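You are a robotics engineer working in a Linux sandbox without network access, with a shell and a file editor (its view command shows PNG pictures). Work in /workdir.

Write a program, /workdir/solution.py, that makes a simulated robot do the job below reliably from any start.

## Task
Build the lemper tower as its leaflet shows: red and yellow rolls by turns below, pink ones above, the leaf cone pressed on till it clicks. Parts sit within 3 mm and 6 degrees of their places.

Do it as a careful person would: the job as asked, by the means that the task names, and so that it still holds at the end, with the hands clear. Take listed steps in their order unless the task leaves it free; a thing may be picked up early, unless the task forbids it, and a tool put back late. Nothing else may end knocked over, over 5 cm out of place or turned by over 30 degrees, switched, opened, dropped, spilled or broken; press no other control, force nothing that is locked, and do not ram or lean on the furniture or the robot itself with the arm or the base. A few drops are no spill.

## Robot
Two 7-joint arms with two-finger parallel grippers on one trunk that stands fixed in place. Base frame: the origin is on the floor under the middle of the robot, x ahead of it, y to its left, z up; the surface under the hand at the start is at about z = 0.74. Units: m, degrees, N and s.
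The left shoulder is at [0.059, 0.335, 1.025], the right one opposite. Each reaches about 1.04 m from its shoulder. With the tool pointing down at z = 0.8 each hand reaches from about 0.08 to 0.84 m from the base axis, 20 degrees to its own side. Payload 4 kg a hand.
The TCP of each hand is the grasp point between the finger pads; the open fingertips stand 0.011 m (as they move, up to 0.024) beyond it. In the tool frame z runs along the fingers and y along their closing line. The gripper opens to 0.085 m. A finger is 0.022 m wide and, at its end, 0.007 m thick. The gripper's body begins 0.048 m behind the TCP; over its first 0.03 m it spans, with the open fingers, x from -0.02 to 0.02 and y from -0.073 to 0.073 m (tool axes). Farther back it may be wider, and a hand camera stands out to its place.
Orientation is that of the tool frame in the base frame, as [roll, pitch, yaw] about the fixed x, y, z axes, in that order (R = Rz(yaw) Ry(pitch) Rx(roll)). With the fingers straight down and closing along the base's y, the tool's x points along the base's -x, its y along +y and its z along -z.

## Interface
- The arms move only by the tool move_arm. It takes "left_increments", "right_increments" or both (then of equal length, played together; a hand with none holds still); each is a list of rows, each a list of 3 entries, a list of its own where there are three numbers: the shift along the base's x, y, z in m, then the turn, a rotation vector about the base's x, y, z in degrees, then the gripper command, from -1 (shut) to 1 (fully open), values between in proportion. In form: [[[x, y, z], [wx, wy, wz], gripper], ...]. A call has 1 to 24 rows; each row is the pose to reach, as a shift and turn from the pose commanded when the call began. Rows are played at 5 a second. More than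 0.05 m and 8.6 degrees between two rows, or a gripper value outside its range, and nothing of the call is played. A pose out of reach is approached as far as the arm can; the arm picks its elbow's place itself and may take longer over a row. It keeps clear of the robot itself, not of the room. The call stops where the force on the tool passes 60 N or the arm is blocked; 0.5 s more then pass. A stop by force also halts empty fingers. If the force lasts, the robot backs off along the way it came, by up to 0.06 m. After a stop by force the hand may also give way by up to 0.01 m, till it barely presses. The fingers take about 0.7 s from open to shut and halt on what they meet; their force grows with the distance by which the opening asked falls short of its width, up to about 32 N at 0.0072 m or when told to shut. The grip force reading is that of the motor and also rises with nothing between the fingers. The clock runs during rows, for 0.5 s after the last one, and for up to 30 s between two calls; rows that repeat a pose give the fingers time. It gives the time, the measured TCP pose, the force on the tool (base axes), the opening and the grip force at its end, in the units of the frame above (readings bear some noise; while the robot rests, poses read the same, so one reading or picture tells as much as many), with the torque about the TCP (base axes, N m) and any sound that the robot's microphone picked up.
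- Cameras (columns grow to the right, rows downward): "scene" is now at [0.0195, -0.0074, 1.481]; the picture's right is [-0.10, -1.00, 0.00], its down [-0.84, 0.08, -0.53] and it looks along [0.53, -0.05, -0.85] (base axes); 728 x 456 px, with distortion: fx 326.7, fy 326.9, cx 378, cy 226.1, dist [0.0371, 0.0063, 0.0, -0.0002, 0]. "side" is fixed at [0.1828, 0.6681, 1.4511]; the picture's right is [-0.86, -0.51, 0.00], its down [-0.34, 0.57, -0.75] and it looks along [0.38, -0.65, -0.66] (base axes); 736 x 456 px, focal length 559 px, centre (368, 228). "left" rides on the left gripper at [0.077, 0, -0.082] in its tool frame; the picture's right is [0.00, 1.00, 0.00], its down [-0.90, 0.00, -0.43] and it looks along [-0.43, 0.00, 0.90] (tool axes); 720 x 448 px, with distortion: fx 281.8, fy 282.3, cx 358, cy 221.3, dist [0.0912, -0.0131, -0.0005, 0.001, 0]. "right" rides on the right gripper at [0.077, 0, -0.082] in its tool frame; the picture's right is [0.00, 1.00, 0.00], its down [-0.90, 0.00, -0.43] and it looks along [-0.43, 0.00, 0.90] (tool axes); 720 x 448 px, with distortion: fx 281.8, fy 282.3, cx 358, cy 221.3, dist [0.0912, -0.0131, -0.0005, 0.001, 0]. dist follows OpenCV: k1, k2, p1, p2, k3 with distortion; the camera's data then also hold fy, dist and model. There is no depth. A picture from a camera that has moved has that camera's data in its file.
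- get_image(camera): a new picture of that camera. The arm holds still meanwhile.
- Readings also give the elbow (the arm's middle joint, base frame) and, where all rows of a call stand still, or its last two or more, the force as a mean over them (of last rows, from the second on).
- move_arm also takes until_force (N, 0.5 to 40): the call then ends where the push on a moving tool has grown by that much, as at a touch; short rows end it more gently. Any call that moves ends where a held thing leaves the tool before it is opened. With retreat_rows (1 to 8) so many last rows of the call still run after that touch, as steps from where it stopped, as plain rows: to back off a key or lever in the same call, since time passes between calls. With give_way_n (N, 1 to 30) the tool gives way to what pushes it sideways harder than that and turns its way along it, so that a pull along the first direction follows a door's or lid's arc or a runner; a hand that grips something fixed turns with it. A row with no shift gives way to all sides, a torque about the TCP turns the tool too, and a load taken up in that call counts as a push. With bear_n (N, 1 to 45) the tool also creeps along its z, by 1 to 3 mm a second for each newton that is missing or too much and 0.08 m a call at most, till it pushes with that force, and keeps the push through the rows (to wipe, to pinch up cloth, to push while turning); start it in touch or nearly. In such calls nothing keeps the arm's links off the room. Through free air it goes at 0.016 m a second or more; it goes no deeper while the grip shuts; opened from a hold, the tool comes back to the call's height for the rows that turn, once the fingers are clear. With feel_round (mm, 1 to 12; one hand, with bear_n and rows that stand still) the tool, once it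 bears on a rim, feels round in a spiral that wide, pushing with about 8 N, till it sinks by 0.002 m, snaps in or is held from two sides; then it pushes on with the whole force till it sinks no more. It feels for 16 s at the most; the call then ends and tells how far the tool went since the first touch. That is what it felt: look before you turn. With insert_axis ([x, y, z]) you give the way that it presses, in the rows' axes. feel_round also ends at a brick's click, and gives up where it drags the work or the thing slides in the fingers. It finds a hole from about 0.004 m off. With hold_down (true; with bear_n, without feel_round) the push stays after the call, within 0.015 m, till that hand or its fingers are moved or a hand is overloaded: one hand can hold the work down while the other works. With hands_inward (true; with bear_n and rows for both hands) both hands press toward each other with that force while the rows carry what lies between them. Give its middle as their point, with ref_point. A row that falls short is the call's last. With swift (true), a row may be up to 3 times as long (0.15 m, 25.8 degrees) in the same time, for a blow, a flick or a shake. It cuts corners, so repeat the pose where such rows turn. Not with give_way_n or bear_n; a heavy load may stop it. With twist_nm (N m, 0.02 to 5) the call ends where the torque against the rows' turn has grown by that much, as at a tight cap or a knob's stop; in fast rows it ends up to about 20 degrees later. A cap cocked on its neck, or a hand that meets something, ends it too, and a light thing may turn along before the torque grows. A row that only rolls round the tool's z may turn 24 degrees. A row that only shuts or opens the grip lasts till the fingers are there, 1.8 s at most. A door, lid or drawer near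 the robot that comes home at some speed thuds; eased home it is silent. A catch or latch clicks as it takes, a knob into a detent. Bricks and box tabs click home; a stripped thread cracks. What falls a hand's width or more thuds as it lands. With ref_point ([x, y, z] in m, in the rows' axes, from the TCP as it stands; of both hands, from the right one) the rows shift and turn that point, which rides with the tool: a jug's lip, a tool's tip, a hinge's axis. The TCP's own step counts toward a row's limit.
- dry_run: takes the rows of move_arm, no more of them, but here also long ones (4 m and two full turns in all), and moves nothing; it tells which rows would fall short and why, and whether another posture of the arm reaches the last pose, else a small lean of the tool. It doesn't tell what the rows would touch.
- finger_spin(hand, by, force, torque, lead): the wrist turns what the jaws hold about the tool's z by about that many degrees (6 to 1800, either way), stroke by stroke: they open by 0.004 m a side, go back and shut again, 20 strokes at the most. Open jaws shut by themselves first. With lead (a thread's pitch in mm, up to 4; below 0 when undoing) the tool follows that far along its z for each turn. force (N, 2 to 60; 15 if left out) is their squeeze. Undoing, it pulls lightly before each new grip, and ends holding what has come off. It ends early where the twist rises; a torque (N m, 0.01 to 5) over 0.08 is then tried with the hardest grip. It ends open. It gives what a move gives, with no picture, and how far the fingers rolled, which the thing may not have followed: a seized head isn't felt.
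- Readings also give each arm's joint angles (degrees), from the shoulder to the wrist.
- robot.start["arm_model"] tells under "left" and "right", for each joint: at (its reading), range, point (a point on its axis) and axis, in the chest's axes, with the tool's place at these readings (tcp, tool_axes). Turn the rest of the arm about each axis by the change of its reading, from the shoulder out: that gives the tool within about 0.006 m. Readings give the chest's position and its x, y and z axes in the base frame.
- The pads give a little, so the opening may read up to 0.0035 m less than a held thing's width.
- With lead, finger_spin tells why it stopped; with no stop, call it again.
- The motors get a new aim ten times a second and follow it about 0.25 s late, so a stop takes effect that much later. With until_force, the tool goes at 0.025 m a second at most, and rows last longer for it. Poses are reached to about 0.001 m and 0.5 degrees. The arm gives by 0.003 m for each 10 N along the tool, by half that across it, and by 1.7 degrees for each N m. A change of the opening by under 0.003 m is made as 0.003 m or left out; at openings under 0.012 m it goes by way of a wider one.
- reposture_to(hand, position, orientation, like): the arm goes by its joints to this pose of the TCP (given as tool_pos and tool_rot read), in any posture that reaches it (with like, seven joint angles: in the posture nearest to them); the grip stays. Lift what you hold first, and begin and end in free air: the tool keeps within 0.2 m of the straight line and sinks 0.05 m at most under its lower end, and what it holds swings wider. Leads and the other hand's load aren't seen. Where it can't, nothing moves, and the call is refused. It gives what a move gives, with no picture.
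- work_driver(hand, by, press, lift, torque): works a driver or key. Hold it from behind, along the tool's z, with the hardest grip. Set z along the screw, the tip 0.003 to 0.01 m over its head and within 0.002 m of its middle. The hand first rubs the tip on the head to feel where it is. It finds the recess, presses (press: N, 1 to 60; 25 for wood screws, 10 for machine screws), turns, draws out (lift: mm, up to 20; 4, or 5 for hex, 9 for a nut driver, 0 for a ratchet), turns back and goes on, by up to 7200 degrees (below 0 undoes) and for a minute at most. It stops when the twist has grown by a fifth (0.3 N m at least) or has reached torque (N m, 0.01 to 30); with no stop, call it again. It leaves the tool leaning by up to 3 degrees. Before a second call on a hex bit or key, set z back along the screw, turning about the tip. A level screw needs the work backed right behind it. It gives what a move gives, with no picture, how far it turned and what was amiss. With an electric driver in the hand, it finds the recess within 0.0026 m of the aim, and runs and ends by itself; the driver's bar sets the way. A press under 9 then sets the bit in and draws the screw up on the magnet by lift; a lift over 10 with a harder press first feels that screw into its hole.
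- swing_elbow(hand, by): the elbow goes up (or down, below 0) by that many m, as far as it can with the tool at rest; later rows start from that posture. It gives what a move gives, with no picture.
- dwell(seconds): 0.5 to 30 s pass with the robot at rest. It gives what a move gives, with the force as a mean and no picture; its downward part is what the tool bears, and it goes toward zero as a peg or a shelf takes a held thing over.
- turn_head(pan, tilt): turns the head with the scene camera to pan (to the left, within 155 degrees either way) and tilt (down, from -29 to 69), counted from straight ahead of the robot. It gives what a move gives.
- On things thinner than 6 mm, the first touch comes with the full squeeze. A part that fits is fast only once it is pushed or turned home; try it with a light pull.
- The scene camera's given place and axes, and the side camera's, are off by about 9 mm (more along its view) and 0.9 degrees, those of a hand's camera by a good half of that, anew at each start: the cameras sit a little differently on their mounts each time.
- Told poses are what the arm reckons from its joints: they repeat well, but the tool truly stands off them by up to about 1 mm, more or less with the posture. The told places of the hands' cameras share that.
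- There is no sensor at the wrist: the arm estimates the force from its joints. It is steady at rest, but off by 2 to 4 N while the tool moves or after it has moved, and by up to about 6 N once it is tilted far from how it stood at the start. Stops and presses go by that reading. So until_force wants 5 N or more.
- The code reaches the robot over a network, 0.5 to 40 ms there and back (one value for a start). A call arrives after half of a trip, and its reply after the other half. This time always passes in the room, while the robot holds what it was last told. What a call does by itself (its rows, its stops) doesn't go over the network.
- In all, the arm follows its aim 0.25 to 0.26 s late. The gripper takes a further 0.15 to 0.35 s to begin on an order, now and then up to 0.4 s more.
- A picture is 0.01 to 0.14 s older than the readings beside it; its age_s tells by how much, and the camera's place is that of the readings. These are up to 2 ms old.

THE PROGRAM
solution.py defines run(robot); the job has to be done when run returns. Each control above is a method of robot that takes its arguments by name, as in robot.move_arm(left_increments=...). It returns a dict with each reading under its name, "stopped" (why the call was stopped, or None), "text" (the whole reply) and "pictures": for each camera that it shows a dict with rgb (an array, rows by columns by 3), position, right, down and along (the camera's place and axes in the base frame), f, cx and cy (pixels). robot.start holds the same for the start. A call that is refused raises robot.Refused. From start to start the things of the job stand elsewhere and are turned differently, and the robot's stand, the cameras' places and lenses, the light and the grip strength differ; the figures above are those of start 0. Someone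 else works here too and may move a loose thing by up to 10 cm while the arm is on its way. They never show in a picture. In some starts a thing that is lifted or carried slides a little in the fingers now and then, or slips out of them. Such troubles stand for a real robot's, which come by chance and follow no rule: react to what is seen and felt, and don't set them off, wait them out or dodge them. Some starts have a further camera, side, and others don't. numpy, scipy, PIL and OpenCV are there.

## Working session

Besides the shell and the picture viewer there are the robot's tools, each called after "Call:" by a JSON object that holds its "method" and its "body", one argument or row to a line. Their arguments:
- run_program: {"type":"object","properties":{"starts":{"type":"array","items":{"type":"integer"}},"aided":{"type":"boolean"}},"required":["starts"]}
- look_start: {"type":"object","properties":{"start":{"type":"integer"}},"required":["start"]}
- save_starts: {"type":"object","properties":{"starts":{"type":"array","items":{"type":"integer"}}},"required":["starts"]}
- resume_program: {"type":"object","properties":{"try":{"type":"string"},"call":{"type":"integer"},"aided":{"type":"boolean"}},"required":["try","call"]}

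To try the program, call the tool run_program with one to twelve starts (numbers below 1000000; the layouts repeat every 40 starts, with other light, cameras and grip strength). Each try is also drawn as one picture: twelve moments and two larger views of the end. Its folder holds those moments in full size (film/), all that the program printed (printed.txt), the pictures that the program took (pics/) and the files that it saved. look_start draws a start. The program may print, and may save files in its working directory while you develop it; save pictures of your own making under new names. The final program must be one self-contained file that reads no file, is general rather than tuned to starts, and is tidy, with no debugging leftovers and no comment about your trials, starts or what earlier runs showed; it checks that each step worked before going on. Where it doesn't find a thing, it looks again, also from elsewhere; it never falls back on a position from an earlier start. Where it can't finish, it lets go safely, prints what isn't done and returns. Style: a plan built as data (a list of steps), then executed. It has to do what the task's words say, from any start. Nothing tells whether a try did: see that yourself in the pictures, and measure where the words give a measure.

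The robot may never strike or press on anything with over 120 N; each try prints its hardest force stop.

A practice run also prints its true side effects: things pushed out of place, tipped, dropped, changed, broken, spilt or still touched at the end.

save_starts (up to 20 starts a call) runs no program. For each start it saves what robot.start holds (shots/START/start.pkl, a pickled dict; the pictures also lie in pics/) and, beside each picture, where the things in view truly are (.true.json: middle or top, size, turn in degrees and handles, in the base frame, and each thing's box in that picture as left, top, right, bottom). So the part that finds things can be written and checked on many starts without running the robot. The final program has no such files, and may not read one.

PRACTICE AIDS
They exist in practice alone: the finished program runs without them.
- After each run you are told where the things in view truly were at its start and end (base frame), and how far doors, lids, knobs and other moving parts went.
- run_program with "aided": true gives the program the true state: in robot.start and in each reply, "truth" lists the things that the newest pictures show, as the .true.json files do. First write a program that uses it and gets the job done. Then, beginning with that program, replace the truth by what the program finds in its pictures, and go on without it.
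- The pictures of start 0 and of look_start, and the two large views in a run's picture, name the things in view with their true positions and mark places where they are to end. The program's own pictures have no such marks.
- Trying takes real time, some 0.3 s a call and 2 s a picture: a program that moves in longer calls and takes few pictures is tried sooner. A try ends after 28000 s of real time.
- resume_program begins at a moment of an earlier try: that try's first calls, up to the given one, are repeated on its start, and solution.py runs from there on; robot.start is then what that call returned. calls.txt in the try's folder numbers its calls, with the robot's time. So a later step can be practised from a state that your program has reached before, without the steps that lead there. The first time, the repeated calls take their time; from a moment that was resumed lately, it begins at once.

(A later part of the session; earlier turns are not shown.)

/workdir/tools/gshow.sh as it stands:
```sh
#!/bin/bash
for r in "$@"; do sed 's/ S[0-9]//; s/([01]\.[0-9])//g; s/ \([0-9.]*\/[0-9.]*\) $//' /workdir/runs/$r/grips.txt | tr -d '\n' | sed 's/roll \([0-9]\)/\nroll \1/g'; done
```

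```bash
cd /workdir && tools/gshow.sh 030_start22
```

```text
roll 0 right red roll [0.55  0.108 0.766] lean 1 35.6/1.3 35.6/0.1(2.0)! 36.1/0.3 36.1/0.2 36.1/0.1 35.2/0.7 35.6/0.9 36.1/0.7 36.1/0.1 36.1/0.3 36.1/0.2 35.2/0.4 36.1/0.5 36.1/0.1 36.1/0.2 36.3/0.2 35.2/0.7
roll 1 left red roll [0.61  0.311 0.766] lean 1 35.2/1.7 35.6/0.1(2.6)! 35.6/0.9 35.2/1.2 33.7/1.4 35.2/1.0(2.0) 33.7/2.3 35.2/1.5 35.2/0.3(2.2)! 35.2/0.7 34.8/1.0 35.2/1.3 33.7/0.9 34.8/0.9 35.2/0.6 33.7/1.4 34.8/0.8 35.2/1.1
roll 2 left red roll [0.714 0.19  0.767] lean 1 34.8/1.6 34.3/0.8(2.0)! 34.3/1.0 34.8/0.8 34.3/0.2(2.1)! 34.8/0.6 32.8/1.4 34.3/1.0 34.3/0.5 32.8/1.9 35.6/0.1(2.0)! 35.6/0.1 34.8/0.5 34.3/0.4 34.3/0.9 32.8/1.7 34.8/0.1 34.3/1.0 34.3/1.1
roll 3 left yellow roll [0.709 0.31  0.767] lean 1 34.3/2.1 36.1/0.8 35.2/1.8 35.6/1.1 35.2/1.0 35.6/1.4 35.2/1.4 35.6/0.9 34.3/2.2 35.6/1.0 35.2/1.2 36.1/1.2 35.2/1.7 35.6/1.7 34.3/2.1! 34.3/2.2 36.1/1.4
roll 4 left yellow roll [0.52  0.244 0.766] lean 1 35.2/1.8(2.5) 35.2/2.3! 35.2/1.8 34.3/1.8 35.2/2.0 34.8/1.5 35.2/1.4 34.8/1.5 35.6/1.2 35.2/2.1 37.6/0.1! 34.3/2.2 34.3/1.7 34.3/2.6 34.8/1.4 35.2/1.8 34.3/1.5 35.2/1.4
roll 5 left yellow roll [0.637 0.105 0.767] lean 1 34.8/1.4 34.1/2.8 34.3/2.3 34.8/2.0 34.8/1.6 34.3/2.0 34.8/2.5(2.1)! 34.8/1.7 34.1/2.7 33.7/2.9 33.7/2.3 34.1/2.8 34.8/2.5 34.3/1.5 35.2/2.0 34.8/2.4 34.3/2.0
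roll 6 left pink roll [0.528 0.328 0.766] lean 1 36.1/0.6 35.2/1.8 35.6/1.4 35.2/1.7 35.6/1.2 36.1/0.9 35.2/2.1 34.8/1.7 35.6/1.7 36.1/1.1 35.6/1.2 36.1/1.2 35.2/1.0 35.6/1.2 35.6/0.0(2.1)! 36.1/0.9 36.1/0.6
roll 7 left pink roll [0.715 0.087 0.766] lean 1 34.1/1.8 35.6/1.8 34.8/1.4 35.2/1.8 34.8/1.3 35.2/2.1(2.1)! 35.2/1.2 35.6/0.0(2.2)! 36.1/0.2 35.2/0.4 35.2/0.1 35.6/0.7 34.8/0.7 35.2/1.0 35.2/1.3 35.6/0.8 34.8/0.6 35.2/0.7
```

```bash
cd /workdir; wc -l src/*; cat src/10_head.py; cat src/50_arm.py
```

```text
  145 src/10_head.py
  132 src/20_view.py
  294 src/30_shapes.py
  104 src/40_fit.py
  182 src/45_find.py
   96 src/47_terrain.py
  243 src/50_arm.py
  192 src/60_plan.py
  184 src/70_place.py
  338 src/80_build.py
 1910 total
"""Builds the lemper tower: red and yellow rolls by turns on the base, the spacer, the upper
tier, pink rolls over the yellow ones, and the leaf cone pressed on till it clicks.

The parts are found by fitting their known shapes to the hand cameras' pictures. Lengths are in
metres, angles in degrees, and poses are 4 x 4 matrices in the robot's base frame.
"""
from collections import namedtuple
from dataclasses import dataclass
from functools import cached_property, lru_cache
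from itertools import product

import cv2
import numpy as np
from scipy import ndimage
from scipy.spatial.transform import Rotation

TABLE_Z = 0.740
BOARD_Z = 0.749
BOARD_SIZE = (0.245, 0.860)
WORK_AREA = ((0.10, 1.00), (-0.84, 0.84))

X, Y, Z = np.eye(3)
DOWN = np.diag([-1.0, 1, -1, 1])


class Trouble(Exception):
    """An attempt went wrong; the step may be tried again."""


# ---------------------------------------------------------------------------------- geometry

def unit(v):
    return v / np.maximum(np.linalg.norm(v, axis=-1, keepdims=True), 1e-12)


def pose(position=(0, 0, 0), rotation=np.eye(3)):
    matrix = np.eye(4)
    matrix[:3, :3], matrix[:3, 3] = rotation, position
    return matrix


def turn(axis, degrees):
    return pose(rotation=cv2.Rodrigues(np.asarray(axis, float) * np.radians(degrees))[0])


def twist(step):
    """The pose for a shift and a rotation vector in radians."""
    return pose(step[:3], cv2.Rodrigues(np.array(step[3:], float))[0])


def inverse(p):
    return np.linalg.inv(p)


def apply(p, points):
    return np.asarray(points) @ p[:3, :3].T + p[:3, 3]


def shifted(p, shift):
    return pose(shift) @ p


def turned(p, axis, degrees, pivot=None):
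    """The pose turned about an axis of the base frame through the pivot (its own origin)."""
    pivot = p[:3, 3] if pivot is None else np.asarray(pivot)
    return pose(pivot) @ turn(axis, degrees) @ pose(-pivot) @ p


def rotvec(start, end):
    """The turn from one pose to another, in base axes and degrees."""
    return Rotation.from_matrix(end[:3, :3] @ start[:3, :3].T).as_rotvec(degrees=True)


def distance(a, b):
    return float(np.linalg.norm(a[:3, 3] - b[:3, 3]))


def swing(a, b):
    return float(np.linalg.norm(rotvec(a, b)))


def angle(u, v):
    return float(np.degrees(np.arccos(np.clip(unit(u) @ unit(v), -1, 1))))


def tilt(p):
    return angle(p[:3, 2], Z)


def heading(v):
    return float(np.degrees(np.arctan2(v[1], v[0])))


def wrap(degrees, period=360):
    return (degrees + period / 2) % period - period / 2


def ramp(value, low, high):
    return np.clip((value - low) / (high - low), 0, 1)


def spokes(count):
    a = (np.arange(count) + 0.5) * 2 * np.pi / count
    return np.c_[np.cos(a), np.sin(a), np.zeros(count)]


def box_points(low, high, step):
    """Points on the faces of a box."""
    axes = [np.linspace(a, b, max(2, int(np.ceil((b - a) / step)) + 1)) for a, b in zip(low, high)]
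    grid = np.stack(np.meshgrid(*axes), -1).reshape(-1, 3)
    return grid[(np.isclose(grid, low) | np.isclose(grid, high)).any(1)]


def behind_boxes(eye, points, boxes):
    """Which points a box, given by two corners, hides from the eye."""
    boxes = np.asarray(boxes)
    rays = points - eye
    rays = np.where(np.abs(rays) < 1e-9, 1e-9, rays)
    t = (boxes[:, :, None, :] - eye) / rays
    near, far = t.min(1).max(-1), t.max(1).min(-1)
    return ((near < far) & (near < 1) & (far > 0)).any(0)


def finger_reach(opening):
    """How far the fingertips stand beyond the tool's point."""
    return np.interp(opening, [0, 0.025, 0.046, 0.065, 0.085], [0.024, 0.0235, 0.0215, 0.0175, 0.011])


def gripper_boxes(opening):
    """The hand's outline as boxes in the tool frame; the first two are the finger pads."""
    half, tip = opening / 2, finger_reach(opening)
    finger = [((-0.011, half, tip - 0.0375), (0.011, half + 0.0075, tip)),
              ((-0.014, half + 0.002, tip - 0.045), (0.014, half + 0.016, tip - 0.031)),
              ((-0.019, half - 0.002, tip - 0.060), (0.019, half + 0.031, tip - 0.040)),
              ((-0.020, 0.0, -0.095), (0.020, 0.073, -0.048))]
    boxes = []
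    for (x0, y0, z0), (x1, y1, z1) in finger:
        boxes += [((x0, y0, z0), (x1, y1, z1)), ((x0, -y1, z0), (x1, -y0, z1))]
    return np.array(boxes + [((-0.054, -0.018, -0.120), (-0.030, 0.018, -0.084)),
                             ((-0.038, -0.038, -0.150), (0.038, 0.038, -0.097)),
                             ((0.062, -0.015, -0.115), (0.099, 0.015, -0.083)),
                             ((0.0, -0.046, -0.175), (0.086, 0.046, -0.146)),
                             ((-0.046, -0.046, -0.360), (0.046, 0.046, -0.150))])


# -------------------------------------------------------------------------------------- arms

LENS = np.array([0.077, 0, -0.082])
GAZE = np.array([-0.4315, 0, 0.9021])
SWIVELS = np.arange(-45, 76, 10.0)
OPEN, HUB = 0.085, (0.44, 0.36, 1.13)


def between(start, end, share):
    step = turn(rotvec(start, end), share)[:3, :3]
    return pose(start[:3, 3] + share * (end[:3, 3] - start[:3, 3]), step @ start[:3, :3])


def crossings(start, end):
    """Two rows of poses on the straight line from pose to pose: the tool rolls one way round, or the other."""
    a, b = start[:3, 2], end[:3, 2]
    lean = unit(np.cross(a, b)) * angle(a, b)
    roll = heading((inverse(turn(lean, 1) @ start) @ end)[:3, 0])
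    for total in (roll, roll - np.copysign(360, roll)):
        shares = np.linspace(0, 1, 2 + int(max(distance(start, end) / 0.015, (abs(total) + angle(a, b)) / 6)))
        yield [pose(start[:3, 3] + s * (end[:3, 3] - start[:3, 3]),
                    (turn(lean, s) @ start @ turn(Z, s * total))[:3, :3]) for s in shares]


def subdivide(start, waypoints, step, degrees):
    """Poses along the straight legs through the waypoints, no farther apart than step and degrees."""
    poses = []
    for end in waypoints:
        count = int(np.ceil(max(distance(start, end) / step, swing(start, end) / degrees, 0.01)))
        poses += [between(start, end, k / count) for k in range(1, count + 1)]
        start = end
    return poses


def zyz(matrices):
    """The z, y, z angles of rotations, with a positive middle one."""
    m = matrices
    return np.degrees(np.stack([np.arctan2(m[:, 1, 2], m[:, 0, 2]), np.arccos(np.clip(m[:, 2, 2], -1, 1)),
                                np.arctan2(m[:, 2, 1], -m[:, 2, 0])], 1))


class Kinematics:
    """One arm's joints: which postures reach a pose, and how a straight move changes them."""

    def __init__(self, start, side):
        model = start["arm_model"][side]
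        chest = pose(start["chest position"], np.array(start["chest axes"]).T)
        self.rest, self.limits = np.array(model["at"]), np.array(model["range"])
        self.points = apply(chest, model["point"])
        self.axes = unit(np.array(model["axis"]) @ chest[:3, :3].T)
        self.tool = chest @ pose(model["tcp"], np.array(model["tool_axes"]).T)
        self.outward = 1 if side == "left" else -1
        tool, points, axes = self.forward(np.zeros(7))
        self.shoulder = np.r_[points[0, :2], points[1, 2]]
        self.upper, self.fore, self.hand = np.diff([points[1, 2], points[3, 2], points[5, 2], tool[2, 3]])
        self.signs = np.sign(axes.sum(1))
        self.upright = tool[:3, :3]

    def forward(self, joints):
        """The tool's pose, and the joints' points and axes."""
        chain, points, axes = np.eye(4), [], []
        for point, axis, change in zip(self.points, self.axes, joints - self.rest):
            points.append(chain[:3, :3] @ point + chain[:3, 3])
            axes.append(chain[:3, :3] @ axis)
            link = turn(axis, change)
            link[:3, 3] = point - link[:3, :3] @ point
            chain = chain @ link
        return chain @ self.tool, np.array(points), np.array(axes)

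    def postures(self, tool):
        """Near enough, the joints for this pose at each of the elbow's swivels; none if too far."""
        line = tool[:3, 3] - self.hand * tool[:3, 2] - self.shoulder
        span = np.linalg.norm(line)
        cosine = (self.upper ** 2 + span ** 2 - self.fore ** 2) / (2 * self.upper * span)
        if cosine >= 1:
            return np.zeros((0, 7))
        out = unit(np.cross(Z, line))
        swivel = np.radians(SWIVELS)[:, None] * self.outward
        lift = np.cos(swivel) * np.cross(line / span, out) + np.sin(swivel) * out
        upper = cosine * line / span + np.sqrt(1 - cosine ** 2) * lift
        fore = unit(line - self.upper * upper)
        hinge = unit(np.cross(upper, fore)) * self.signs[3]
        first, second = (np.stack([np.cross(hinge, link), hinge, link], -1) for link in (upper, fore))
        bend = np.degrees(np.arccos((upper * fore).sum(1))) * self.signs[3]
        shoulder, wrist = zyz(first), zyz(second.transpose(0, 2, 1) @ tool[:3, :3] @ self.upright.T)
        for angles, sign in ((shoulder, self.signs[1]), (wrist, self.signs[5])):
            if sign < 0:
                angles[:] = angles * (1, -1, 1) + (180, 0, 180)
        return wrap(np.c_[shoulder, bend, wrist] * self.signs)

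    def strain(self, joints):
        """How awkward postures are: about 1 is fine, 10 or more will not do."""
        margin = np.minimum(joints - self.limits[:, 0], self.limits[:, 1] - joints)
        near_limit = (np.maximum(0, 1 - margin / [30, 30, 30, 22, 30, 18, 25]) ** 2).sum(-1)
        low_elbow = np.maximum(0, np.abs(joints[..., 1]) - 65) / 20
        wrist_in_line = np.maximum(0, 1 - np.abs(joints[..., 5]) / 25)
        askew = (joints[..., 2] + 30) / 75
        return 16 * near_limit + low_elbow ** 2 + 12 * wrist_in_line ** 2 + askew ** 2

    def ease(self, tool):
        """The least strain with which the pose is reached."""
        return float(self.strain(self.postures(tool)).min(initial=np.inf))

    def best_posture(self, tool):
        postures = self.postures(tool)
        return postures[np.argmin(self.strain(postures))]

    def follow(self, joints, waypoints):
        """The worst strain and the last posture of a straight move through the waypoints."""
        joints, worst = np.array(joints, float), 0.0
        tool, points, axes = self.forward(joints)
        for aim in subdivide(tool, waypoints, 0.06, 15):
            for _ in range(6):
                gap = np.r_[aim[:3, 3] - tool[:3, 3], 0.3 * np.radians(rotvec(tool, aim))]
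                if np.abs(gap).max() < 0.001:
                    break
                slopes = np.r_[np.cross(axes, tool[:3, 3] - points).T, 0.3 * axes.T]
                joints += np.degrees(slopes.T @ np.linalg.solve(slopes @ slopes.T + 2e-5 * np.eye(6), gap))
                tool, points, axes = self.forward(joints)
            else:
                return np.inf, joints
            worst = max(worst, float(self.strain(joints)))
            if worst > 30:
                return np.inf, joints
        return worst, joints


class Arm:
    """One arm with its gripper and its camera. aim is the pose that it was last told."""

    def __init__(self, robot, side):
        self.robot, self.side = robot, side
        self.kinematics, self.camera = Kinematics(robot.start, side), Camera()
        self.outward = self.kinematics.outward
        self.grip, self.calibrated, self.heard = OPEN, False, ""
        self.take(robot.start)
        self.aim = self.tool

    def take(self, reply):
        """Keeps the readings of a reply."""
        def reading(name):
            return np.array(reply[f"{self.side}_{name}"], float)
        self.heard += str(reply.get("heard", ""))
        self.tool = pose(reading("tool_pos"), Rotation.from_euler("xyz", reading("tool_rot"), True).as_matrix())
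        self.joints, self.force = reading("joint angles"), reading("force")
        self.opening, self.squeeze = float(reading("opening")), float(reading("grip_force"))

    def play(self, poses, **options):
        """One call of move_arm; returns why it ended early, or None."""
        grip = float(np.clip(2 * self.grip / OPEN - 1, -1, 1))
        rows = [[(p[:3, 3] - self.aim[:3, 3]).tolist(), rotvec(self.aim, p).tolist(), grip] for p in poses]
        reply = self.robot.move_arm(**{f"{self.side}_increments": rows}, **options)
        self.take(reply)
        stopped = reply["stopped"]
        if not stopped and (distance(self.tool, poses[-1]) > 0.006 or swing(self.tool, poses[-1]) > 3):
            stopped = "it fell short of the pose"
        self.aim = self.tool if stopped else between(poses[-1], self.tool, 0.3)
        return stopped

    def move(self, waypoints, step=0.04, **options):
        """Goes straight through the waypoints; returns why it was stopped, or None."""
        poses = [self.aim] + subdivide(self.aim, waypoints, step, 7.5)
        poses = [between(*poses[:2], 0.35), *poses[1:-1], between(*poses[-2:], 0.7), poses[-1], poses[-1]]
        while poses:
            count = int(np.ceil(len(poses) / np.ceil(len(poses) / 22)))
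            stopped = self.play(poses[:count], **options)
            if stopped:
                return stopped
            poses = poses[count:]
        return None

    def go(self, waypoints, **options):
        """Like move, for a way that has to be free."""
        stopped = self.move(waypoints, **options)
        if stopped:
            raise Trouble(f"the {self.side} arm was stopped: {stopped}")

    def feel(self, target, force):
        """Goes slowly to the pose; false if something stops the hand before it."""
        resting = self.force
        for _ in range(4):
            before = self.tool
            stopped = self.move([target], step=0.01, until_force=force)
            if not stopped:
                return True
            if ("force" not in stopped or np.linalg.norm(self.force - resting) > force - 1
                    or distance(before, self.tool) < 0.002 or distance(self.tool, target) < 0.004):
                break
        return distance(self.tool, target) < 0.002

    def press(self, force, rows, **options):
        """Bears straight down with the force."""
        self.play([self.aim] * rows, bear_n=force, insert_axis=[0, 0, -1], **options)
        self.aim = self.tool

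        """Moves the fingers, and waits till they have come to rest."""
        self.grip = opening
        for _ in range(8):
            gap, squeeze = self.opening, self.squeeze
            stopped = self.play([self.aim] * 3)
            steady = abs(self.opening - gap) < 0.0003 and abs(self.squeeze - squeeze) < 0.6
            if not stopped and (steady or abs(self.opening - opening) < 0.002):
                break

    def holds(self, width):
        return 0.7 < self.opening / width < 1.2 and self.squeeze > 1.0

    def reposture(self, target):
        """Goes by its joints to the pose, in the posture that suits it best."""
        angles = Rotation.from_matrix(target[:3, :3]).as_euler("xyz", degrees=True)
        try:
            self.take(self.robot.reposture_to(
                hand=self.side, position=target[:3, 3].tolist(), orientation=angles.tolist(),
                like=self.kinematics.best_posture(target).tolist()))
        except self.robot.Refused as refusal:
            raise Trouble(f"the {self.side} arm cannot change its posture: {refusal}")
        self.aim = self.tool

    def upright(self, position, yaw):
        """A pose with the fingers down; position and yaw are the left arm's, and mirrored for the right."""
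        return shifted(turn(Z, yaw * self.outward) @ DOWN, np.multiply(position, (1, self.outward, 1)))

    def hubs(self):
        """Poses in free air at which the arm may change its posture."""
        return [self.upright(HUB, yaw) for yaw in range(60, 301, 60)]

    def look(self):
        picture = self.robot.get_image(camera=self.side)["pictures"][self.side]
        return View(picture, self.camera, self.tool, self.opening)


def obliqueness(tool):
    """How far the hand's camera looks from straight down."""
    return angle(tool[:3, :3] @ GAZE, -Z)


def gaze_at(point, yaw, pitch, away):
    """The tool's pose for a look at the point from that far away; at pitch 25 it is straight down."""
    tool = turn(Z, yaw) @ turn(Y, pitch) @ DOWN
    return shifted(tool, point - tool[:3, :3] @ (LENS + away * GAZE))
```

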